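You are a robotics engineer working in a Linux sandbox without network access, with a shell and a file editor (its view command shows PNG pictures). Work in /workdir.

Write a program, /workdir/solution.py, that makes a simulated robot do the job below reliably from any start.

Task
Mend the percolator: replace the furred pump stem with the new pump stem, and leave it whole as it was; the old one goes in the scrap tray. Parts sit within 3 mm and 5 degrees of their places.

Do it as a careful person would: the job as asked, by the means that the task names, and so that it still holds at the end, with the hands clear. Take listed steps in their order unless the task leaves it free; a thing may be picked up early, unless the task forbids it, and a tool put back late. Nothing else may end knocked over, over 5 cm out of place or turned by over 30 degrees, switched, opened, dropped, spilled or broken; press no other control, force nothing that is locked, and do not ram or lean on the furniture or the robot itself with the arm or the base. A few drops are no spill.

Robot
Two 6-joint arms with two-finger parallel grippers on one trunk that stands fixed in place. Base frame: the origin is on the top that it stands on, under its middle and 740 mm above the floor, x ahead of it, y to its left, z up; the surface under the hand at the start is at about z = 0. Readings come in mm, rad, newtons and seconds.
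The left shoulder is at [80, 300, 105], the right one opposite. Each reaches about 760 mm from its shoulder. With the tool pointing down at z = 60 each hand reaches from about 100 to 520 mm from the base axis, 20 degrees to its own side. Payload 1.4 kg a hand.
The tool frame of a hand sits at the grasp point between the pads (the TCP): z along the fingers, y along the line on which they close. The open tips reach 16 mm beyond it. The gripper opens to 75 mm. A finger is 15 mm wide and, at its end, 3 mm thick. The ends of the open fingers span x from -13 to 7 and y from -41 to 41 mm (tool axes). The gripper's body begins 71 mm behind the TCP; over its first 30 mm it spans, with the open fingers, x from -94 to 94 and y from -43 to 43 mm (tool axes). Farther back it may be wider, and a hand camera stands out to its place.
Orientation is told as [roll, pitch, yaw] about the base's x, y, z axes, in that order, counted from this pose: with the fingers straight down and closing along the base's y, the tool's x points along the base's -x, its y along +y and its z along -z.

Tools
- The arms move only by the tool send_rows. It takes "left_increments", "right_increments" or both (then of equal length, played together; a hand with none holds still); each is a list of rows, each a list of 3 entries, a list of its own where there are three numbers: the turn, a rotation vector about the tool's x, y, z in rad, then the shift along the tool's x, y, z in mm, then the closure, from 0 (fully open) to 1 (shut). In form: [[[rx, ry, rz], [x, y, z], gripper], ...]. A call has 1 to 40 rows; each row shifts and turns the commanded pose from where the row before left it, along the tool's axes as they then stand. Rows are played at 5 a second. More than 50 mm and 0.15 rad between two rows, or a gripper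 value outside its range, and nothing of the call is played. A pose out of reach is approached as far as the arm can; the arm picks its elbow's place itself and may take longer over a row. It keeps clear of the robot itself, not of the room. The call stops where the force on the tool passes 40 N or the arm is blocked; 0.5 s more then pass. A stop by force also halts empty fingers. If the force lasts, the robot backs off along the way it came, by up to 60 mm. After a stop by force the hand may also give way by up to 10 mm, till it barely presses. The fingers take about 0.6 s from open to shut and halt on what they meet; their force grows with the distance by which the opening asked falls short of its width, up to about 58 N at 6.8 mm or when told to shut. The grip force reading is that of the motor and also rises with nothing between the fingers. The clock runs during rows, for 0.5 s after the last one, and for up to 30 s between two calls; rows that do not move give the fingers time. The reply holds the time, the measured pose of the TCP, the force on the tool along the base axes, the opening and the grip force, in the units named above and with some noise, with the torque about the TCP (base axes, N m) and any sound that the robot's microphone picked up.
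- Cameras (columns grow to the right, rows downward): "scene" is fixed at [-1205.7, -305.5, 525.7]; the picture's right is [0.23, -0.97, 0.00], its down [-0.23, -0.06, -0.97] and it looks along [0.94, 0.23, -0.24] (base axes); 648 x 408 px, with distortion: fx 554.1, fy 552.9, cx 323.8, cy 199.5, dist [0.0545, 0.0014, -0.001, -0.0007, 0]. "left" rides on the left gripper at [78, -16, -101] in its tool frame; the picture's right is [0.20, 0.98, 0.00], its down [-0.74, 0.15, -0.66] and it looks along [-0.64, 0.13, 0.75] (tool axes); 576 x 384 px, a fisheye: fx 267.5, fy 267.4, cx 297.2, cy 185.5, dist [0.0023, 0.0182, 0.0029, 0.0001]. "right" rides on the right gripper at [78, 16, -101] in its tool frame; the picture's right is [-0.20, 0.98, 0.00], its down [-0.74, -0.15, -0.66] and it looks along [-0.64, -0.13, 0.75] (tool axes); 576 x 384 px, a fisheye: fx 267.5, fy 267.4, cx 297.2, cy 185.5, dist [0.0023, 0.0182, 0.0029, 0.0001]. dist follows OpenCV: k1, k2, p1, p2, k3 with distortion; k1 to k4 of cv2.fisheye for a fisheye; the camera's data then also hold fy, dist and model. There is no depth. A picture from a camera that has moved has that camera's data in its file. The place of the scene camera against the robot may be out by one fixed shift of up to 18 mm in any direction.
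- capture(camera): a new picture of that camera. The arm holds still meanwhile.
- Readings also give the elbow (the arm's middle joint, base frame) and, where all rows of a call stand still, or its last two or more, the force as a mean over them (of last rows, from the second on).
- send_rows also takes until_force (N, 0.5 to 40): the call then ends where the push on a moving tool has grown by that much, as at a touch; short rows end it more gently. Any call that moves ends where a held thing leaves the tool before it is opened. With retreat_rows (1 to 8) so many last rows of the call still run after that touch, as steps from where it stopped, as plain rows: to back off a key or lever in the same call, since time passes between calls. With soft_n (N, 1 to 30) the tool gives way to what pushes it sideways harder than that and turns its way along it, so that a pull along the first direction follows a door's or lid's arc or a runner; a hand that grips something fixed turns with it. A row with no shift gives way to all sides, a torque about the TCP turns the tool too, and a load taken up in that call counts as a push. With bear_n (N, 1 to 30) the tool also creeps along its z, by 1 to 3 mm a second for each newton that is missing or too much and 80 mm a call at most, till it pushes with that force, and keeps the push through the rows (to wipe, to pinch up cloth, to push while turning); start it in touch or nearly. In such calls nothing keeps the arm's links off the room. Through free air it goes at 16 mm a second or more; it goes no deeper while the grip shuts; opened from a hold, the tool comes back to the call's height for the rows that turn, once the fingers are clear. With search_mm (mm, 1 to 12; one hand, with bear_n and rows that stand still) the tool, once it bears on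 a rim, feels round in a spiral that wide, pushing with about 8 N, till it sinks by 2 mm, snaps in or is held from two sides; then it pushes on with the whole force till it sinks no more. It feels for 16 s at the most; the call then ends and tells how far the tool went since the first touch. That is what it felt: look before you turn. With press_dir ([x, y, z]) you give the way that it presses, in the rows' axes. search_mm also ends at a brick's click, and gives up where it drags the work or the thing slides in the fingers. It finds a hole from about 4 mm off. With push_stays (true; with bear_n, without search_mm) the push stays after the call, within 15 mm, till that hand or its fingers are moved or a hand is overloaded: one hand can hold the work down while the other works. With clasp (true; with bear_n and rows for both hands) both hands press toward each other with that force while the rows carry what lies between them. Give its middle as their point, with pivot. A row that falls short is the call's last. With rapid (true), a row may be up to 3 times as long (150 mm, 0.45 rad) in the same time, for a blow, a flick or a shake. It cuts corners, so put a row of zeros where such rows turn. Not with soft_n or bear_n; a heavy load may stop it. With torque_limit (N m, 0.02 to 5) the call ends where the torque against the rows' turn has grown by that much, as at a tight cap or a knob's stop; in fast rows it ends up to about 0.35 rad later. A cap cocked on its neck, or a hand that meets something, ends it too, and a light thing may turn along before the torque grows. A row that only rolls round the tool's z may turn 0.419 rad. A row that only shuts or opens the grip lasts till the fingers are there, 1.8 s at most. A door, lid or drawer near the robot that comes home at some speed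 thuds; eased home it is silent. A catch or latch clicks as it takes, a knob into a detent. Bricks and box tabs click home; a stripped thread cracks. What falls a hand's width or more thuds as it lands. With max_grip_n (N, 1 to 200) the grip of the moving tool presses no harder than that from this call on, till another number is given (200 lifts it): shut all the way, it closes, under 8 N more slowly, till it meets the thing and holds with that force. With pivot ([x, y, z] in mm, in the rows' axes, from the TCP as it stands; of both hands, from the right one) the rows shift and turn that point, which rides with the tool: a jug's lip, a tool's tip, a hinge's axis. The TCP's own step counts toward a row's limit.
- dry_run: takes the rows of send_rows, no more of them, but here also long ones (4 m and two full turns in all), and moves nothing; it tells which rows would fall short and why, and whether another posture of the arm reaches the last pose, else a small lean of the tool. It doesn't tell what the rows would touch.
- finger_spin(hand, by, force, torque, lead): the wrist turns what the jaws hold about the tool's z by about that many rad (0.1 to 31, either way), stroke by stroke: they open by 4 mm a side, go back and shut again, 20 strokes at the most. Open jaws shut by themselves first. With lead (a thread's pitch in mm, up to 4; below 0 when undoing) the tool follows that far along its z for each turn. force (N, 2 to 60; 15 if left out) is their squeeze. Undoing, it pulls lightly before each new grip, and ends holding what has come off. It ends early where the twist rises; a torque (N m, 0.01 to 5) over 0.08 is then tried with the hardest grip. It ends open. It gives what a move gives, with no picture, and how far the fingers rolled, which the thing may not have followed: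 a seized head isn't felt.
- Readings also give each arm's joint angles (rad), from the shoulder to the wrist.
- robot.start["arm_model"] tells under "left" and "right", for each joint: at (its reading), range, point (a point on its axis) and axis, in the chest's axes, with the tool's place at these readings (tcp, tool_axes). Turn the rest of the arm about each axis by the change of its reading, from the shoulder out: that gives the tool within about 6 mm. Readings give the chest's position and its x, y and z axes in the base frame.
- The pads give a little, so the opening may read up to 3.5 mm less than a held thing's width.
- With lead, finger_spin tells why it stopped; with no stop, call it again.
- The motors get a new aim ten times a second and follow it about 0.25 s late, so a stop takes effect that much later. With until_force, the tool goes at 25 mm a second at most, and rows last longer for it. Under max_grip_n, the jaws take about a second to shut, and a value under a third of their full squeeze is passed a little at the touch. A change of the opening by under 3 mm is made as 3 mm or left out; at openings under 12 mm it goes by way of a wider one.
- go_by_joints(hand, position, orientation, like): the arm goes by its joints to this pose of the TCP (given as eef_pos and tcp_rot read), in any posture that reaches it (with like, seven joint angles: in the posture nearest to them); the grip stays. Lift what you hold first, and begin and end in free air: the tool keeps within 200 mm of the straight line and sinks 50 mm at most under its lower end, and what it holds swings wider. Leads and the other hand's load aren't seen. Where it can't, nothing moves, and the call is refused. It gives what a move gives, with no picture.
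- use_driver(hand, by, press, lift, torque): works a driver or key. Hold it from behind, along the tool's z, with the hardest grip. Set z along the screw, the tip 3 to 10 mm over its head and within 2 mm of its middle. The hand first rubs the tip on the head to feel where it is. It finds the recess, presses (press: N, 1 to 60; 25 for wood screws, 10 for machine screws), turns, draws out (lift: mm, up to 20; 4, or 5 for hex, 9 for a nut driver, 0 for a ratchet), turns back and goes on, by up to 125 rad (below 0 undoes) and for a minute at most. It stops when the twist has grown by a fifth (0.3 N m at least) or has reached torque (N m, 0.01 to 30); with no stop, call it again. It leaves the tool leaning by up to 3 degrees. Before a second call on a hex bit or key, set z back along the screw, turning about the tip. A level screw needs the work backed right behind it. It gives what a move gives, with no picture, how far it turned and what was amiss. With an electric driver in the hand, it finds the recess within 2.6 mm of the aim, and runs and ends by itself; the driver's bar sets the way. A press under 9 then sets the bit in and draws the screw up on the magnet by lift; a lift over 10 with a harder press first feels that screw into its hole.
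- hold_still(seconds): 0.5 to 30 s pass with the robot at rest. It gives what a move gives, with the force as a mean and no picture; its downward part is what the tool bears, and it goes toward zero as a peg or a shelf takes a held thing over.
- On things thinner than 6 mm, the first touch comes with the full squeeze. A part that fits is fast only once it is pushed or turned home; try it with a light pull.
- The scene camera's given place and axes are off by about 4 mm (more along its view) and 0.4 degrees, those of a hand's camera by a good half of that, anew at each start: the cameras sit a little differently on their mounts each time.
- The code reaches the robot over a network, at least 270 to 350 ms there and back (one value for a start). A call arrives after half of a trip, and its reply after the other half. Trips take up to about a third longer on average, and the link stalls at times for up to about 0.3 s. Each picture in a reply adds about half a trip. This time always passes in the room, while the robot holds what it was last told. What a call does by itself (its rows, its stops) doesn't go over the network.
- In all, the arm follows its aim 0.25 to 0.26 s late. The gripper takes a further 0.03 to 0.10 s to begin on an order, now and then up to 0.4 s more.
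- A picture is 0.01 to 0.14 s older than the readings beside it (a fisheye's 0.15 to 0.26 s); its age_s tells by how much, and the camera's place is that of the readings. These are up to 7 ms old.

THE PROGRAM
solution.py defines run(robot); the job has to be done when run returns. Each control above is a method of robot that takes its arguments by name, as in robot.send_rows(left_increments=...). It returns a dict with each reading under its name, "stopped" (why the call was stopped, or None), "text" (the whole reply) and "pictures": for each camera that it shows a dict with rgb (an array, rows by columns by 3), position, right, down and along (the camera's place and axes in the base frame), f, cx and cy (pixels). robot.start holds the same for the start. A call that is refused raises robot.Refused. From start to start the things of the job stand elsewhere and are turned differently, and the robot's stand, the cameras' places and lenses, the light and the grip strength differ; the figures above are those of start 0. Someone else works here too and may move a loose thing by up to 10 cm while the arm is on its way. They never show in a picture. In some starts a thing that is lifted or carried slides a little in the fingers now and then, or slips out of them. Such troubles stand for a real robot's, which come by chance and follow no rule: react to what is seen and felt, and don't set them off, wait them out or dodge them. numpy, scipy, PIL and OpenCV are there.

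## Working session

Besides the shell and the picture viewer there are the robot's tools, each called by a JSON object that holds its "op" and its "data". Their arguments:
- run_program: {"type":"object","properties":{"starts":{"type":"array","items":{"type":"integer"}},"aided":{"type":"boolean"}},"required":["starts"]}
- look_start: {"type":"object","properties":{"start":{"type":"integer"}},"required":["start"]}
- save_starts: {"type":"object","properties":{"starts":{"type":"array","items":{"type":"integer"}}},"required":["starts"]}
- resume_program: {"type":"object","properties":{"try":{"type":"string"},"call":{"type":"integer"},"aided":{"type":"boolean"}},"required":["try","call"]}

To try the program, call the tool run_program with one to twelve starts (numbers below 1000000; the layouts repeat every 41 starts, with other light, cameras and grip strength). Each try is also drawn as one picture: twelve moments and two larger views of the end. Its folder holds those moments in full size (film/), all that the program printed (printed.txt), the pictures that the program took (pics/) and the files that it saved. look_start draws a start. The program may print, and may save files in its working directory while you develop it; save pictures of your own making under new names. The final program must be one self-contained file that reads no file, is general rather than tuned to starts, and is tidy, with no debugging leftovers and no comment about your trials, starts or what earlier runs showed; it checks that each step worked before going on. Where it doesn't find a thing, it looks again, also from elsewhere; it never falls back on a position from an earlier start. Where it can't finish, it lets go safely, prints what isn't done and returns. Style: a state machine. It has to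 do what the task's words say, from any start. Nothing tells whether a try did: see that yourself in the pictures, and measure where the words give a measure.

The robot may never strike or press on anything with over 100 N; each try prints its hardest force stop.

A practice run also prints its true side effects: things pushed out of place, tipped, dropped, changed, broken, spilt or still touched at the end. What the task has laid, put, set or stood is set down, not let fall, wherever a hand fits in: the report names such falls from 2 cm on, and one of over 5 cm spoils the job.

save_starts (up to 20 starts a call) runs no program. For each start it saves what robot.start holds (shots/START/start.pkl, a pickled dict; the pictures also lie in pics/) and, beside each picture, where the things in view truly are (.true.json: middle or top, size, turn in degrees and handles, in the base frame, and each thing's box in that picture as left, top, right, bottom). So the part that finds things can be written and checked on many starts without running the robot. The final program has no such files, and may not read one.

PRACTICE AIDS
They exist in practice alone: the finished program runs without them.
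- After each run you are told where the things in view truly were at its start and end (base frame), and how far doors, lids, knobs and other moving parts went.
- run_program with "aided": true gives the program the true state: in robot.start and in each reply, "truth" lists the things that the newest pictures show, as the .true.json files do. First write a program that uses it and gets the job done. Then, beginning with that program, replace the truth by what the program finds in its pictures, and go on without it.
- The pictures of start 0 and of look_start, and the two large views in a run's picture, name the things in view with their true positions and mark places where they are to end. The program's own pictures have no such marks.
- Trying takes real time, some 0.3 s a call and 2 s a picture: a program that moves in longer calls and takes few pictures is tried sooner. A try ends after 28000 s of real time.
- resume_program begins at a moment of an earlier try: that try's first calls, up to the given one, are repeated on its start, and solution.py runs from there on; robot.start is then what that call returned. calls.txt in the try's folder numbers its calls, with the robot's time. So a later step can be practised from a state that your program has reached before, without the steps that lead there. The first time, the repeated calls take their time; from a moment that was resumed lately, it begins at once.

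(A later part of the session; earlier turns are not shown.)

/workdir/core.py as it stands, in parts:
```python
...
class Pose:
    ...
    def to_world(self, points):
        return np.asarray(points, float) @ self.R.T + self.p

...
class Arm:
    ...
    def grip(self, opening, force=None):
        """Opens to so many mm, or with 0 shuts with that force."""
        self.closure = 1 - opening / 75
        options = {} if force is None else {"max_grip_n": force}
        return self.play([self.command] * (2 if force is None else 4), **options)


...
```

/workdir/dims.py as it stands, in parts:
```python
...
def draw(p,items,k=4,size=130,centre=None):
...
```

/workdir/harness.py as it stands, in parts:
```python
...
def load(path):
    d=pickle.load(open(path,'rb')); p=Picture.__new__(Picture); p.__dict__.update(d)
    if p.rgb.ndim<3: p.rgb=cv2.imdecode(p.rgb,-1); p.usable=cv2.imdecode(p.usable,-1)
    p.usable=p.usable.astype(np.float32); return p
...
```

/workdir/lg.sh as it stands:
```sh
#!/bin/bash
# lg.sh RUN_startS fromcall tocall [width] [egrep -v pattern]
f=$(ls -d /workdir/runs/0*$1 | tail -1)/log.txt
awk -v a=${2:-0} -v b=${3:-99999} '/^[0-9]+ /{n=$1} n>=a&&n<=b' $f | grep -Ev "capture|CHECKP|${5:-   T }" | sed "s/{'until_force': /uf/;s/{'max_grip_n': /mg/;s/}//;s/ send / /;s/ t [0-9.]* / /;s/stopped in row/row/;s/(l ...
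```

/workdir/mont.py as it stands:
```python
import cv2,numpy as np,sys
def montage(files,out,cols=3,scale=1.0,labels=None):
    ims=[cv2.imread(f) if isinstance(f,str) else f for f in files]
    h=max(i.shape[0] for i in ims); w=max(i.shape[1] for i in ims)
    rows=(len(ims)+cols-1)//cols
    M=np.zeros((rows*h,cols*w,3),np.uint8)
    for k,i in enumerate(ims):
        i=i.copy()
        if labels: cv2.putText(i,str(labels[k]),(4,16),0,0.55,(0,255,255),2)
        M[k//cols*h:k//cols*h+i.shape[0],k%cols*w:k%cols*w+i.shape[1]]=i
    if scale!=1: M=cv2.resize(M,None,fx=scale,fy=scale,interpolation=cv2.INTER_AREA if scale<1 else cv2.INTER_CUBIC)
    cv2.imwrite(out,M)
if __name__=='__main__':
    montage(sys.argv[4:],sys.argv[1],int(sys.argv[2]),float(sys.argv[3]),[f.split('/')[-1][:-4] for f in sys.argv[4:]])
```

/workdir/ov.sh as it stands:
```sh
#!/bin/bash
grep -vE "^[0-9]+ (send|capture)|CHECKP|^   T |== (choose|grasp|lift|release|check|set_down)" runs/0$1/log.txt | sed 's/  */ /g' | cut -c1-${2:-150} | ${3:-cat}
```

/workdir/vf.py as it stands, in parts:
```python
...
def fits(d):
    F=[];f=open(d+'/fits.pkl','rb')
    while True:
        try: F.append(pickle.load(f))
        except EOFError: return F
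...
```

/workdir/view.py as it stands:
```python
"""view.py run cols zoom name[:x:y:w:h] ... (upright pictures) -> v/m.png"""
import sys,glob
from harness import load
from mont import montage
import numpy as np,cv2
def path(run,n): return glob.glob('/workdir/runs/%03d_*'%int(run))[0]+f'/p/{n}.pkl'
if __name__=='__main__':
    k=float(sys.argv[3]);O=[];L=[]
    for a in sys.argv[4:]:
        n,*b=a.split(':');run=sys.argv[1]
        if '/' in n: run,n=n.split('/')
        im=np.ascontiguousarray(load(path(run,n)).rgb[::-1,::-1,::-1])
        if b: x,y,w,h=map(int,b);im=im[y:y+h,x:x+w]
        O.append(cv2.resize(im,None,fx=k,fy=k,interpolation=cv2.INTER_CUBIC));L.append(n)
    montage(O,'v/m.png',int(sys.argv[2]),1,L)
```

```bash
cd /workdir && ./ov.sh 38_start18
```

```text
== approach call 185 left spring -> [369.3 321.4 0. ] pitch 35 -35 swings [-32.1 -90. ]
 sight spring reach 130 [333.6 280. 5.4] yaw -35 lean 90 | true ([338.0, 278.0, 7.0], 90)
 sight spring reach 30 [331.1 280.8 6.6] yaw -23 lean 90 | true ([338.0, 278.0, 7.0], 90)
 feel short 24.0
 sight spring reach 130 [367.1 315.5 7.5] yaw -83 lean 0 | true ([373.0, 316.0, 8.0], 0)
== approach call 206 left spring -> new stem pitch 35 swings [0. 0.]
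 sight spring reach 130 [366.8 315.5 7.9] yaw -37 lean 0 | true ([373.0, 316.0, 8.0], 0)
 sight spring reach 30 [367.5 315.1 5.3] yaw -141 lean 0 | true ([373.0, 316.0, 8.0], 0)
 fit_spri SPRING [367.8 315.2 -3. ] lean [-0. -0.] q 0.64 err [-5.2 -0.8 -3. ] tilt 0
== align call 221
 fit_stan STEM [196.6 -85.3 -0.2] lean [0.5 1. ] q 0.85 err [-1.4 0.7 -0.2] tilt 0
== seat call 225
 REL spring out -1.9 side -0.9 pitch 35 nudge 0
 feel short 90.6
== align call 233
 fit_stan STEM [196.7 -86.5 -1.1] lean [0.5 0.7] q 0.84 err [-1.3 -0.5 -1.1] tilt 0
== seat call 237
 REL spring out -3.5 side -0.6 pitch 35 nudge 1
 feel short 92.0
== align call 246
 fit_stan STEM [196.3 -85.8 -0.3] lean [0.3 0.9] q 0.87 err [-1.7 0.2 -0.3] tilt 0
== seat call 250
 REL spring out -2.5 side 0.4 pitch 35 nudge 2
 feel short 90.9
== align call 260
 fit_stan STEM [196.7 -86.9 -0.9] lean [0.6 0.8] q 0.87 err [-1.3 -0.9 -0.9] tilt 0
== seat call 264
 REL spring out -3.6 side -0.2 pitch 35 nudge 3
 feel short 91.6
== align call 274
 fit_stan STEM [196.6 -85.6 0.1] lean [0.4 1.1] q 0.86 err [-1.4 0.4 0.1] tilt 0
== seat call 278
 REL spring out -1.4 side 0.4 pitch 35 nudge 4
 feel short 90.5
== align call 288
 fit_stan STEM [196.8 -86. -0.4] lean [0.4 1. ] q 0.84 err [-1.2 0. -0.4] tilt 0
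== seat call 292
 REL spring out -2.1 side 0.5 pitch 35 nudge 5
 feel short 91.3
== align call 299
 fit_stan STEM [196.7 -86. -0.1] lean [0.3 1.1] q 0.86 err [-1.3 1. -0.1] tilt 0
== seat call 303
 REL spring out -0.9 side 0.2 pitch 35 nudge 6
 feel short 8.9
 fit_stan STEM [198.9 -86.8 0.6] lean [0.8 0.3] q 0.93 err [-2.1 1.2 0.6] tilt 0
 OFF new stem [-2.6 0.9 0. ]
== align call 313
 fit_stan STEM [199.6 -87.1 -0.4] lean [0.4 1. ] q 0.85 err [-1.4 0.9 -0.4] tilt 0
== seat call 317
 REL spring out -1.8 side -0.3 pitch 35 nudge 7
 fit_stan STEM [198.7 -83.8 1.2] lean [ 0.5 -0.5] q 0.85 err [-2.3 1.2 1.2] tilt 0
 OFF new stem [15. 2.6 0. ]
!! seat Trouble("the spring doesn't go on")
== recover call 328
 feel short 19.4
 sight spring reach 130 [328.1 356.2 7.9] yaw -46 lean 0 | true ([335.0, 357.0, 8.0], 0)
== approach call 337 left spring -> new stem pitch 35 swings [ 0. -15.]
 sight spring reach 130 [330. 356.7 7.8] yaw 158 lean 0 | true ([335.0, 357.0, 8.0], 0)
 sight spring reach 30 [329.4 354.2 6.7] yaw -6 lean 0 | true ([335.0, 357.0, 8.0], 0)
 fit_spri SPRING [331.9 355.9 -2.9] lean [ 0. -0.] q 0.68 err [-3.1 -1.1 -2.9] tilt 0
== align call 352
 fit_stan STEM [199.5 -85.8 -0.6] lean [0.7 1. ] q 0.88 err [-1.5 -0.8 -0.6] tilt 0
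== seat call 356
 REL spring out -2.6 side -0.5 pitch 35 nudge 0
 feel short 90.7
== align call 367
 fit_stan STEM [198.9 -84.8 0.6] lean [0.7 1.3] q 0.88 err [-2.1 0.2 0.6] tilt 0
== seat call 371
 REL spring out -1.2 side 0.4 pitch 35 nudge 1
 feel short 7.5
 fit_stan STEM [203.6 -87.1 1. ] lean [0.8 0.2] q 0.90 err [-2.4 0.9 1. ] tilt 0
 OFF new stem [-1.8 0.4 0. ]
== align call 382
 fit_stan STEM [204.4 -88.5 -0.1] lean [0.7 1. ] q 0.88 err [-1.6 -0.5 -0.1] tilt 0
== seat call 386
 REL spring out -2.7 side -0.6 pitch 35 nudge 2
 feel short 7.8
 fit_stan STEM [206.5 -88.3 0.5] lean [0.8 0.5] q 0.90 err [-2.5 -0.3 0.5] tilt 0
 OFF new stem [10.7 3. 0. ]
 search_s STEM [209.5 -89.7 -0.4] lean [0. 0.] q 0.84 err [-2.5 -1.7 -0.4] tilt 0
END 403 778.8
```

```bash
cd /workdir && ./lg.sh 38_start18 206 233 130 zzz | grep -v "^ *[sf]"; cat > t_x.py <<'E'
from dims import *
O=[];L=[]
from vf import fits
for run,ck,ns in (('038_start18',221,(210,212,221)),('038_start18',352,(341,343,352)),('031_start18',138,(138,))):
    W,(J,_)=pickle.load(open(f'runs/{run}/ck_{ck}.pkl','rb')); F=[f for f in fits('runs/'+run) if f[1]=='fit_spring' and f[0]==ns[min(1,len(ns)-1)]]
    for n in ns:
        p=load(f'runs/{run}/p/{n}.pkl'); pose=p.tool*J.grip if n==ck else F[0][3]
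        O.append(draw(p,[(SPRING,pose)],5,64)); L.append(str(n))
    print(J.grip.to_world([0,0,8]))
montage(O,'v/m.png',4,1,L)
E
python t_x.py
```

```text
   T percopot [308.0,85.0] [0.0,125.0] t0 | newstem [198.0,-86.0] [0.0,137.0] t0 | percolid [259.0,491.0] [0.0,47.0] t0 | scraptra
== choose call 206
== approach call 206 left spring -> new stem pitch 35  swings [0. 0.]
207 l 1  [246.8,329.7,193.4] F [0.6,0.5,0.2] w 75.0 0.0
== grasp call 208
209 l 9  [322.5,370.9,70.9] F [-0.2,0.4,1.1] w 75.0 0.1
211 l 5  [333.6,267.7,71.4] F [-0.9,0.2,-0.7] w 75.0 0.0
213 l 3  [361.2,315.6,55.6] F [-1.1,-0.2,0.5] w 60.1 0.0
214 l 1  [364.2,315.4,56.7] F [-0.7,-0.5,-0.4] w 42.0 0.1
215 l 6 uf5 [364.2,314.9,26.2] F [0.0,-0.2,0.4] w 35.9 0.1
216 l 1  [363.9,316.2,26.4] F [0.5,0.3,1.5] w 35.9 0.1
217 l 1  [362.5,315.7,24.8] F [-0.1,-0.3,0.1] w 35.9 0.1
218 l 1  [363.2,315.2,25.4] F [-0.7,0.7,1.1] w 35.9 0.0
219 l 4 mg15 [363.0,315.2,25.2] F [0.3,-0.4,-0.2] w 12.6 19.0
== lift call 219
220 l 6 uf8 [364.4,315.3,60.3] F [0.0,0.3,-0.8] w 12.6 19.0
   T percopot [308.0,85.0] [0.0,125.0] t0 | newstem [198.0,-86.0] [0.0,137.0] t0 | percolid [259.0,491.0] [0.0,47.0] t0 | scraptra
== align call 221
222 l 29  [227.5,-42.9,191.6] F [-0.4,0.6,-1.6] w 12.6 19.4
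224 l 5  [131.7,-77.8,193.3] F [-0.5,0.9,-0.6] w 12.6 19.4
== seat call 225
   REL spring out -1.9 side -0.9 pitch 35 nudge 0
226 l 7  [192.9,-88.6,180.0] F [-0.1,0.9,-1.0] w 12.6 18.8
227 l 1  [194.3,-90.7,180.1] F [-0.2,0.9,-1.1] w 12.6 19.0
228 l 1  [193.3,-90.5,180.0] F [0.7,-0.4,0.1] w 12.6 19.8
229 l 3 uf5 [192.7,-89.9,170.8] F [0.5,-0.9,0.2] w 12.6 19.0
230 l 1  [193.8,-90.1,170.7] F [-0.1,-0.1,-0.1] w 12.6 19.2
231 l 40 uf3 [195.0,-92.0,168.2] F [-0.2,-0.6,0.4] w 12.6 19.2 row 5 TOUCH
232 l 40 uf3 [195.5,-93.6,167.4] F [-0.3,0.4,0.6] w 12.6 18.5 row 4 TOUCH
233 l 3  [196.5,-94.5,180.6] F [0.5,1.1,-1.9] w 12.6 18.8
   T percopot [308.0,85.0] [0.0,125.0] t0 | newstem [198.0,-86.0] [0.0,137.0] t0 | percolid [259.0,491.0] [0.0,47.0] t0 | scraptra
== align call 233
[-0.1 -0.  12.8]
[ 0.1  0.  13.3]
[ 0.6  0.  13.1]
```

View /workdir/v/m.png

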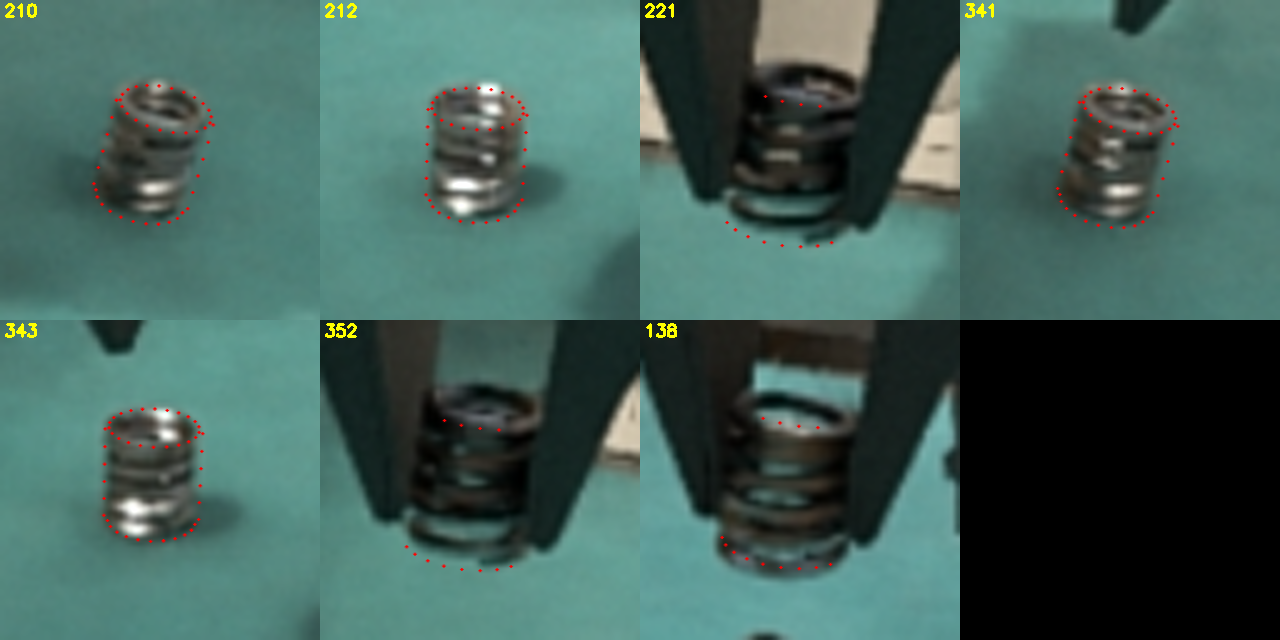

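```bash
cd /workdir && wc -l src/*.py && cat conf.json && cat src/60_job.py
```

```text
    38 src/00_head.py
   153 src/10_geometry.py
   198 src/20_pictures.py
   204 src/25_shapes.py
    22 src/26_parts.py
   155 src/30_arm.py
   130 src/40_room.py
   225 src/45_search.py
   205 src/50_bench.py
   255 src/55_plan.py
   604 src/60_job.py
  2189 total
{"ck":"runs/037_start18/ck_185.pkl","stop":3}
WORK_AREA = (np.array([230.0, 0.0, 0.0]), 420.0)  # middle and reach
FAR_DROP = 1.8  # mm by which things look lower from afar than from near by
AIM = np.array([2.1, -1.1])  # mm outward and inward of its host's axis at which a held part is aimed
NUDGES = [(0, 0), (-2.2, 0), (2.2, 0), (0, 0), (0, 2.2), (0, -2.2), (-4.4, 0), (4.4, 0)]  # mm outward, sideways


class Job:
    """The state machine: each state is a method that returns the next state."""

    MOST_TROUBLES = 14

    def __init__(self, robot):
        self.robot = robot
        self.arms = [Arm(robot, side) for side in ("left", "right")]
        self.bench = Bench(self.arms)
        self.planner = Planner(self.bench)
        self.pictures, self.clutter = [], {}
        self.move = None
        self.grip = None  # the held part's pose in the tool frame
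        self.holder = None  # the arm that is at the pot's handle
        self.target = None  # where the held part's base is to end
        self.threaded = np.zeros(3)  # how the spring's stem looked from the hand that took the spring off it
        self.correction = np.zeros(3)
        self.nudges = 0
        self.lid_failures = 0
        self.troubles = 0

    def run(self, state):
        while state is not None:
            try:
                state = state()
            except (Trouble, self.robot.Refused) as trouble:
                print(f"{state.__name__}: {trouble}")
                self.troubles += 1
                if isinstance(trouble, Slipped) and self.grip is not None:
                    self.lose_part()
                if state == self.give_up:
                    break
                state = self.recover if self.troubles <= self.MOST_TROUBLES + 3 else self.give_up
        undone = self.bench.undone()
        print("Not done: " + "; ".join(undone) if undone else "The percolator is mended.")

    # Moving about

    def carries(self, arm):
        return self.grip is not None and arm is self.move.arm

    def space(self, arm, other_pose=None):
        """The room for an arm and what it holds."""
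        if self.grip is not None:
            self.move.part.place = self.move.arm.pose * self.grip
        if not self.carries(arm):
            return self.bench.space(arm, max(arm.width, 75 * (1 - arm.closure)), other_pose=other_pose)
        part = self.move.part
        held = self.grip.to_world(surface_points(part.shape.outline, 12.0))
        return self.bench.space(arm, arm.width, gone=self.bench.with_riders(part), held=held, other_pose=other_pose)

    def travel(self, arm, goal):
        """Takes an arm, and what it holds, to goal on a clear way."""
        route = self.space(arm).route(arm.aim, goal, self.bench.pot.pose.p if self.carries(arm) else None)
        if route is None:
            raise Hemmed(f"the {arm.side} arm has no clear way")
        arm.move(*route, step=30)
        if length(arm.pose.p - goal.p) > 15:
            arm.aim = arm.pose
            raise Trouble(f"the {arm.side} arm didn't get through")
        arm.lag = arm.lag + 0.5 * (arm.aim.p - arm.pose.p)

    def park(self, arm):
        if arm is not self.holder and length(arm.aim.p - arm.rest.p) > 20:
            self.travel(arm, arm.rest)

    def holding_at(self, base):
        return self.move.holding(self.grip, base)

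    def footing(self):
        return self.move.part.footing(self.move.arm.pose * self.grip)

    def hover(self):
        """How far over its grasp the hand is clear of the part's stack."""
        part = self.move.part
        return max(self.bench.top(part.root) + 12 - part.pose.p[2] - part.floor, 30)

    def let_go_of_pot(self):
        arm, self.holder = self.holder, None
        arm.grip(HANDLE_OPENING)
        arm.move(self.move.brace.shifted(-45 * self.move.brace.R[:, 2]), step=12)
        self.park(arm)

    # Looking

    def look(self, arm):
        picture = arm.look()
        if self.grip is not None:
            self.move.part.place = self.move.arm.pose * self.grip
        return picture

    def views(self, arm, point, pitch, sought=()):
        """Pictures of the parts sought at a point from one place after another, by this arm and then by the other."""
        for looker in (arm, self.bench.other(arm)):
            if looker is self.holder:
                continue
            self.park(self.bench.other(looker))
            if not self.carries(looker):
                looker.closure = 0.0
            held = self.bench.with_riders(self.move.part) if self.carries(looker) else []
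            used = []
            for pose in view_poses(self.space(looker), point, pitch, self.bench.screens([*sought, *held])):
                if len(used) < 3 and all(length(pose.p - place) > 70 for place in used):
                    used.append(pose.p)
                    try:
                        self.travel(looker, pose)
                    except Hemmed:
                        continue
                    yield self.look(looker)

    def look_across(self, arm, pose, sideways):
        """Two pictures from either side of a pose and a little behind it; they tell how far off a thing is."""
        level = unit(np.cross(pose.R[:, 1], UP))
        space, pictures = self.space(arm), []
        for side in np.array([-1, 1]) * (1 if np.cross(level, pose.p - arm.aim.p)[2] > 0 else -1):
            choices = [pose.shifted(side * share * sideways * np.cross(UP, level) - back * level)
                       for share in (1, 0.7, 0.4, 0) for back in (35, 15, -5)]
            ease = np.minimum(space.ease([[choice] for choice in choices]), 8)
            self.travel(arm, choices[np.argmax(ease)])
            pictures.append(self.look(arm))
        return pictures

    def mark_of(self, part):
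        """What shows best where a part is: the lid on a closed pot, else the lowest part of its stack."""
        bench = self.bench
        return bench.lid if part.root is bench.pot and bench.lid.host is bench.pot else part.root

    def follow(self, part, pictures, reach=130):
        """Seeks a part's stack round its last place and notes where it is. Tells whether it was found."""
        bench, root, mark = self.bench, part.root, self.mark_of(part)
        if root.fallen or root is bench.spring:
            pose = bench.sight(root, root.shape.middle(root.place), reach, pictures[-1])
            if pose is not None and length(root.shape.middle(pose) - root.shape.middle(root.place)) > 8:
                root.place = pose
            return pose is not None
        rise = 0 if mark is root else mark.seat
        floor = TRAY_FLOOR * bench.in_tray(root)
        pose, share, _ = search_standing(mark.shape, [floor + rise], root.place.p, reach, pictures,
                                         bench.screens(bench.with_riders(root)), bench.taken(root))
        moved = length(pose.p[:2] - root.place.p[:2]) > 15
        if share < FOUND + 0.1 * moved:
            return False
        root.place = upright(pose.p - rise * UP)
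        if moved and root is bench.pot:
            self.follow_handle(pictures, 60)
        return True

    def follow_handle(self, pictures, degrees):
        bench = self.bench
        found, dark = find_handle(bench.pot.place, pictures, bench.handle_bearing + np.radians(span(degrees, 1)))
        if dark > 0.5:
            bench.handle_bearing = found

    def find(self, arm, part):
        """Looks for a part's stack until a picture shows it. Returns that picture."""
        bench, mark, pictures = self.bench, self.mark_of(part), []
        point = mark.shape.middle(mark.pose) if mark.fallen else mark.pose.p + mark.shape.rings[0, 1] * UP
        for picture in self.views(arm, point, part.pitch, bench.with_riders(part.root)):
            if self.follow(part, [picture]):
                return picture
            pictures.append(picture)
        if part.root is bench.pot and pictures and self.follow(part, pictures, 300):
            return best_views(mark.shape, mark.pose, pictures, (), 1)[0]
        part.root.lost = part.root is not bench.pot
        raise Trouble(f"the {part.name} isn't to be seen")

    def seen_twice(self, part, picture):
        """The pose in which this picture and one from elsewhere both show a lost part, or None."""
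        pose = self.bench.sight(part, picture.camera.p, 450, picture)
        if pose is None:
            return None
        middle = part.shape.middle(pose)
        views = self.views(picture.arm, middle, 20, self.bench.with_riders(part))
        for other in itertools.islice((view for view in views if length(view.camera.p - picture.camera.p) > 50), 2):
            pose = self.bench.sight(part, middle, 30, other)
            if pose is not None and length(part.shape.middle(pose) - middle) < 12:
                return pose
        return None

    def find_tray(self, arm):
        """Sees that the tray is in its place, or else where it is now. Tells whether it was in its place."""
        bench, pictures = self.bench, []
        for picture in self.views(arm, bench.tray.p, 30):
            if tray_shows(bench.tray, picture, bench.screens()):
                return True
            pictures.append(picture)
            pose, red = find_tray(bench.tray.p, 130, pictures, bench.screens())
            if len(pictures) > 1 and red > 0.8:
                bench.tray = pose
                return False
        raise Trouble("the tray isn't to be seen")

    def measure(self, part, pictures):
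        """Fits a part that is about where it was thought to be; a thin one gets its height from its host."""
        screens = self.bench.screens([part])
        lean = 0.02 if len(pictures) > 1 else 0.003
        if part.host is not None and part.shape.radius < 40:
            guess = self.measure(part.host, pictures) * upright(part.seat * UP)
            if part.shape is SPRING:
                return guess
            pose, share = fit_standing(part.shape, guess, pictures, screens, 20 if part.astray else 3, 0, lean)
            return pose if share > FOUND else guess
        if part.fallen or part.shape is SPRING:
            pose = self.bench.sight(part, part.shape.middle(part.place), 30, pictures[-1])
            if pose is None:
                raise Moved(f"the {part.name} isn't where it was")
            part.place = pose if len(pictures) == 1 else fit_spring(SPRING.middle(pose), pictures, screens)[0]
            return part.place
        pose, share = fit_standing(part.shape, part.pose, pictures, screens, lean=lean)
        if share < FOUND + 0.1 and self.follow(part, pictures, 30):
            pose, share = fit_standing(part.shape, part.pose, pictures, screens, lean=lean)
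        if share < FOUND:
            raise Moved(f"the {part.name} isn't where it was")
        if part.host is None:
            part.place = upright(pose.p)
        return pose

    def check_grip(self, picture):
        """Notes how the held part sits in the fingers."""
        arm, part = self.move.arm, self.move.part
        if arm.width < part.width - 4:
            raise Slipped(f"the {part.name} isn't in the hand")
        if part.shape is not SPRING:
            pose, share = fit_held(part.shape, picture.tool * self.grip, picture, picture.tool.to_world([0, 0, part.pad]))
            if share > FOUND:
                self.grip = picture.tool.inverse() * pose
        part.place = picture.tool * self.grip

    def off_stem(self, stem):
        """How far the held spring looks to be from a stem's collar, outward and sideways."""
        picture = self.look(self.move.arm)
        pose, _ = fit_standing(STEM, stem.pose, [picture], (), 10, 5, 0.03)
        apart = (picture.tool * self.grip).p - pose.to_world(self.move.part.seat * UP)
        return at_height(turn([0, 0, -bearing(picture.tool.R[:, 2])]) @ apart, 0)

    def lose_part(self):
        """Notes where a part that slipped may have landed: back on its old host, on a new one or anywhere."""
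        bench, move = self.bench, self.move
        part, base = move.part, self.footing()
        host, mouth = (bench.pot, 30) if part.shape is STEM else (move.host, 12)
        if part.host is None and host is not None and length((base - host.pose.p)[:2]) < mouth:
            part.host = host
        for rider in bench.with_riders(part):
            rider.place, rider.astray = upright(at_height(base, 0)), rider.host is not None
        self.grip, part.lost = None, part.host is None

    # States

    def survey(self):
        """Each arm looks round from above, which also shows how its joints differ from their readings."""
        for arm in self.arms:
            arm.move(Pose(at_height(arm.pose.p - [25, 0, 0], 165), pointing(0, 15)), arm.posed(*SURVEY_VIEWS[0]))
            pictures = []
            for _ in range(2):
                for view in SURVEY_VIEWS:
                    arm.move(arm.posed(*np.add(view, (8, 0, 15, 5, 0, 0) if len(pictures) >= len(SURVEY_VIEWS) else 0)), step=35)
                    pictures.append(arm.look())
                features = track_features(pictures)
                arm.mount, error = calibrate(arm.chain, arm.read_mount, pictures, features)
                if error < SOUND_ERROR:
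                    break
            for picture in pictures:
                arm.locate(picture)
            self.pictures += pictures
            self.clutter[arm] = feature_cloud(pictures, features) - arm.chain.shift
            arm.aim = arm.pose
            arm.move(*[arm.posed(angle, 220, 220, 22) for angle in (20, -10, -35)], arm.rest, step=35)
        return self.level

    def level(self):
        """Lets the arms agree with each other, and with the heights at which the lid and the new stem stand."""
        own = [[picture for picture in self.pictures if picture.arm is arm] for arm in self.arms]
        errors, screens = [], []
        for shape, z in ((LID, self.bench.lid.seat), (STEM, 0)):
            pose, share, _ = max((search_standing(shape, [z, z - 8, z + 8], *WORK_AREA, pictures, screens, screens)
                                  for pictures in own), key=lambda find: find[2])
            if share > FOUND:
                errors.append([sighting_error(shape, upright(at_height(pose.p, z)), pictures, screens) for pictures in own])
                screens = [(POT, upright(at_height(pose.p, 0)))]
        apart = [left - right for left, right in errors if left is not None and right is not None]
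        for i, arm in enumerate(self.arms):
            heights = [pair[i][2] for pair in errors if pair[i] is not None]
            arm.chain.shift = arm.chain.shift + at_height((i - 0.5) * np.mean(apart or [np.zeros(3)], axis=0),
                                                          -np.mean(heights or [0]) - FAR_DROP)
            arm.aim = arm.pose
            for picture in own[i]:
                arm.locate(picture)
        return self.locate

    def locate(self):
        """Finds the pot, the new stem and the tray in the pictures so far."""
        bench, pictures = self.bench, self.pictures
        pose, share, _ = search_standing(LID, [bench.lid.seat], *WORK_AREA, pictures)
        if share < FOUND:
            return self.look_round
        bench.pot.place = upright(at_height(pose.p, 0))
        bench.handle_bearing, dark = find_handle(bench.pot.place, pictures, np.radians(np.arange(0, 360, 2)))
        screens = bench.screens([bench.new])
        pose, share, _ = search_standing(STEM, [0], *WORK_AREA, pictures, screens, [(POT, bench.pot.place)])
        tray, red = find_tray(*WORK_AREA, pictures, screens)
        if share < FOUND or dark < 0.4 or red < 0.7:
            return self.look_round
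        bench.new.place, bench.tray = upright(at_height(pose.p, 0)), tray
        bench.map_table(pictures, np.concatenate([cloud + arm.chain.shift for arm, cloud in self.clutter.items()]))
        return self.choose

    def look_round(self):
        """Takes more pictures, from other places than before."""
        self.troubles += 4
        if self.troubles > self.MOST_TROUBLES:
            raise Trouble("the pot, the new stem or the tray isn't to be seen")
        self.pictures = self.pictures if self.troubles <= 4 else []
        for arm in self.arms:
            angles = np.arange(-25, 90, 25) + self.troubles
            for angle in angles:
                arm.move(arm.posed(angle, 160 + 4 * self.troubles, 200, 12 + self.troubles / 2), step=35)
                self.pictures.append(arm.look())
            arm.move(*[arm.posed(angle, 200, 215, 20) for angle in angles[::-1]], arm.rest, step=35)
        return self.level

    def choose(self):
        if self.troubles > self.MOST_TROUBLES:
            return self.finish
        if any(part.lost for part in self.bench.parts):
            return self.seek
        self.planner.least_ease = max(6 - self.troubles, 1)
        self.move = self.planner.next_move()
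        if self.move is None:
            return self.finish
        self.troubles += self.move.rights
        return self.approach if self.move.brace is None else self.reach_handle

    def seek(self):
        """Looks over the table for a lost part, first where it is likeliest to be."""
        bench = self.bench
        part = next(part for part in bench.parts[::-1] if part.lost)
        riders, centre = bench.with_riders(part), at_height((part.place or part.pose).p, 0)
        chart = Chart(centre, 450, 8.0)
        chance = bench.open_table(chart, part) * np.exp(-np.linalg.norm(chart.points - centre, axis=-1) / 110)
        for _ in range(14):
            point = chart.peaks(chance * spread_over(chance, np.hypot(*chart.stencil(70)) < 70), 1, 0)[0]
            chance[np.linalg.norm(chart.points - point, axis=-1) < 50] *= 0.3
            arm = min(self.arms, key=lambda arm: length(point - arm.base))
            for picture in itertools.islice(self.views(arm, point, 20, riders), 1):
                pose = self.seen_twice(part, picture)
                if pose is not None:
                    part.place, part.host, part.lost, part.astray = pose, None, False, False
                    return self.choose
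                chance[ndimage.binary_erosion(in_view(chart.points, picture, bench.screens(riders)), iterations=2)
                       & (np.linalg.norm(chart.points - picture.camera.p, axis=-1) < 450)] *= 0.1
        self.troubles += 4
        part.lost = part.host is None
        raise Trouble(f"the {part.name} isn't to be found")

    def reach_handle(self):
        """The other hand goes to the pot's handle, since the lid is a push fit."""
        bench, move = self.bench, self.move
        arm, before = bench.other(move.arm), bench.pot.place.p
        picture = self.find(arm, bench.lid)
        if length(bench.pot.place.p - before) > 15:
            return self.choose
        self.follow_handle([picture], 16)
        move.brace = self.planner.handle_grasp(arm, move.grasp(bench.lid.pose))
        self.park(move.arm)
        arm.closure = 1 - HANDLE_OPENING / 75
        self.travel(arm, move.brace.shifted(-45 * move.brace.R[:, 2]))
        self.holder = arm
        return self.take_handle

    def take_handle(self):
        bench, move, arm = self.bench, self.move, self.holder
        before = bench.pot.place.p
        self.find(move.arm, bench.lid)
        if length(bench.pot.place.p - before) > 18:
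            raise Moved("the pot isn't where it was")
        if arm.feel(move.brace, 6, 8) > 10:
            raise Trouble("the hand met something at the handle")
        arm.settle(arm.aim, 1.5)
        arm.grip(0, 30)
        if not 10 < arm.width < 26:
            raise Trouble("the hand missed the handle")
        return self.grasp

    def approach(self):
        """Sees that the part is still in its place."""
        part = self.move.part
        before = part.pose.p
        self.find(self.move.arm, part)
        return self.choose if length(part.pose.p - before) > 25 or part.fallen != self.move.fallen else self.grasp

    def grasp(self):
        move = self.move
        arm, part = move.arm, move.part
        self.park(self.bench.other(arm))
        arm.closure = 0.0
        if move.rights:
            arm.grip(part.opening)
        over = move.grasp(part.pose).shifted(self.hover() * UP)
        if part.shape is SPRING and not move.rights:
            pictures = self.look_across(arm, over.shifted(10 * UP), 50)
        else:
            self.travel(arm, over)
            pictures = [arm.look()]
        try:
            pose = self.measure(part, pictures)
        except Moved:
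            part.missed()
            raise
        if part.fallen != move.fallen:
            raise Moved(f"the {part.name} isn't as it looked")
        grasp = move.grasp(pose)
        arm.closure = 1 - part.opening / 75
        arm.settle(grasp.shifted(self.hover() * UP), 1.5)
        if arm.feel(grasp, 5, 6) > 3:
            raise Trouble(f"the hand met something at the {part.name}")
        arm.settle(arm.aim, 0.8)
        arm.grip(0, part.force)
        if not -3 < arm.width - part.width < 3 + 6 * part.fallen:
            part.missed()
            raise Trouble(f"the fingers closed to {arm.width:.0f} mm on the {part.name}")
        self.grip = arm.pose.inverse() * (pose if part.fallen else upright(pose.p))
        self.grip.p[1] = 0
        if part.shape is SPRING and part.host is not None:
            self.threaded = self.off_stem(part.host)
        return self.lift

    def lift(self):
        bench, arm, part = self.bench, self.move.arm, self.move.part
        start, rise = arm.aim, self.planner.lift(part, part.pose.p, part.host)
        if arm.feel(start.shifted(rise * UP), 25 if part is bench.lid else 8, 6) > 5:
            arm.feel(start, 5, 4)
            self.grip = None
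            raise Trouble(f"the {part.name} doesn't come off")
        part.host, part.astray = None, False
        self.check_grip(arm.look())
        if self.holder is not None:
            self.let_go_of_pot()
        self.nudges, self.correction = 0, np.zeros(3)
        return self.set_down if self.move.host is None else self.align

    def set_down(self):
        bench, move = self.bench, self.move
        arm = move.arm
        if move.spot[2] > 0 and not self.find_tray(arm):
            move.spot = at_height(bench.tray.p, TRAY_FLOOR)
        self.park(bench.other(arm))
        self.travel(arm, self.holding_at(move.spot + 45 * UP))
        self.check_grip(arm.look())
        arm.move(self.holding_at(move.spot + 16 * UP), step=12)
        short = arm.feel(self.holding_at(move.spot - 22 * UP), 4, 3, slack=30)
        if short >= 30:
            self.check_grip(arm.look())
        if not short or self.footing()[2] > move.spot[2] + 10:
            bench.block(move.spot)
            raise Trouble(f"the {move.part.name} didn't meet the table")
        return self.release

    def align(self):
        """Holds the part over its host, and measures both in the same pictures."""
        bench, move = self.bench, self.move
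        arm, part, host = move.arm, move.part, move.host
        top = bench.top(host.root)
        self.park(bench.other(arm))
        over = self.holding_at(at_height(host.pose.p, top + (15 if part.shape is STEM else 27)))
        pictures = self.look_across(arm, over, part.shape.radius + 43)
        self.check_grip(pictures[-1])
        try:
            pose = self.measure(host, pictures)
        except Moved:
            return self.find_host
        if host.shape is STEM:
            self.target = pose.to_world(STEM.height * UP) + (part.seat - STEM.height) * UP
        else:
            self.target = at_height(pose.to_world(POT.height * UP), pose.p[2] + part.seat)
        return self.seat

    def find_host(self):
        """The host has been moved: looks for it, and plans the rest of the move anew."""
        move = self.move
        self.troubles += 1
        if self.troubles > self.MOST_TROUBLES:
            raise Trouble(f"the {move.host.name} can't be made out")
        self.find(self.bench.other(move.arm), move.host)
        self.move = self.planner.again(move)
        return self.set_down if self.move.host is None else self.align

    def seat(self):
        """Lowers the part by feel; where it is blocked, it is lifted for another try."""
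        bench, move = self.bench, self.move
        arm, part = move.arm, move.part
        yaw = arm.outward(self.target) + move.give_swing
        target = self.target + turn([0, 0, yaw]) @ (self.correction + [*((AIM + NUDGES[self.nudges]) * [1, arm.inward]), 0])
        clear = bench.top(move.host.root) - move.host.pose.p[2] - part.seat + 14
        entry = 12 if part.shape is STEM else clear - 9
        arm.settle(self.holding_at(target + clear * UP), 1.0, step=10)
        arm.heard = ""
        if not arm.feel(self.holding_at(target + entry * UP), 5, 8 if part.shape is STEM else 4):
            arm.settle(arm.aim, 0.5)
            arm.feel(self.holding_at(target - 8 * UP), 3, 2, slack=12)
        if 5.5 <= (arm.pose * self.grip).p[2] - target[2] < 22:
            self.check_grip(arm.look())
        short = (arm.pose * self.grip).p[2] - target[2]
        if part is bench.lid and (short < 7 or "snap" in arm.heard):
            return self.press_lid
        if part is bench.spring and short < SPRING.height:
            miss = self.off_stem(move.host) - self.threaded
            if length(miss) < 7:
                return self.release
            self.correction = self.correction - 5 * unit(miss)
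        elif -6.5 < short < 5.5:
            return self.release
        self.nudges += 1
        arm.move(arm.aim.shifted((clear - short) * UP), step=6)
        if self.nudges == len(NUDGES):
            raise Trouble(f"the {part.name} doesn't go on")
        return self.align

    def press_lid(self):
        """Pushes the lid till it is heard to snap home. If it fails twice, the stem under it is seated anew."""
        arm = self.move.arm
        touch = arm.pose
        for force in (22, 31):
            if "snap" not in arm.heard:
                arm.feel(touch.shifted(-0.8 * force * UP), force, 2, slack=30)
        if "snap" not in arm.heard:
            self.troubles += 2
            self.lid_failures += 1
            self.bench.lid.astray = True
            self.bench.new.astray = self.lid_failures % 2 == 0
        arm.move(arm.pose.shifted(1.5 * UP), step=8)
        return self.release

    def release(self):
        move = self.move
        arm, part = move.arm, move.part
        part.place, part.host = arm.pose * self.grip, move.host
        if not part.fallen:
            part.place = upright(self.footing())
        self.grip = None
        arm.grip(part.opening)
        if part.shape is SPRING and part.host is not None:
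            arm.grip(0, part.force)
            if arm.width < part.width - 3:
                part.astray = part.lost = True
            arm.grip(part.opening)
        arm.move(arm.aim.shifted(max(self.bench.top(part.root) + 29 - arm.aim.p[2], 30) * UP), step=10)
        return self.check

    def check(self):
        """Sees that the part is where it was put."""
        arm, part = self.move.arm, self.move.part
        picture = self.find(arm, part)
        if part.host is not None and part.shape is not SPRING:
            pose, share = fit_standing(part.shape, part.pose, [picture], self.bench.screens([part]), 4, 4, 0.05)
            if share < 0.3 or length(pose.p - part.pose.p) > 8:
                part.astray = True
                raise Trouble(f"the {part.name} isn't in its seat")
        return self.choose

    def recover(self):
        """Gets the hands clear; a part that is still held is put aside."""
        move = self.move
        if move is None:
            return self.choose if self.bench.tray else self.locate
        arm = move.arm
        self.planner.snags.append(move.grasp(move.part.pose) if self.grip is None else self.holding_at(move.end))
        if self.grip is None and arm.closure > 1 - move.part.opening / 75:
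            arm.grip(move.part.opening)
        if self.holder is not None:
            self.let_go_of_pot()
        if arm.aim.p[2] < 170:
            arm.feel(Pose(at_height(arm.aim.p, 175), arm.aim.R), 10, 10)
        if self.grip is None:
            return self.choose
        if not move.rights:
            self.move = self.planner.aside(move.part, [arm], [arm], move)
        return self.set_down

    def give_up(self):
        """Lowers what is held till it rests, lets go and lifts the hands."""
        for arm in self.arms:
            if self.carries(arm):
                arm.feel(arm.pose.shifted(-(self.footing()[2] + 10) * UP), 4, 5)
            if self.carries(arm) or arm is self.holder:
                arm.grip(arm.width + 24)
            if arm.pose.p[2] < 170:
                arm.feel(Pose(at_height(arm.pose.p, 175), arm.aim.R), 10, 10)
        return None

    def finish(self):
        for arm in self.arms:
            self.park(arm)
        return None


def run(robot):
    job = Job(robot)
    job.run(job.survey)
```

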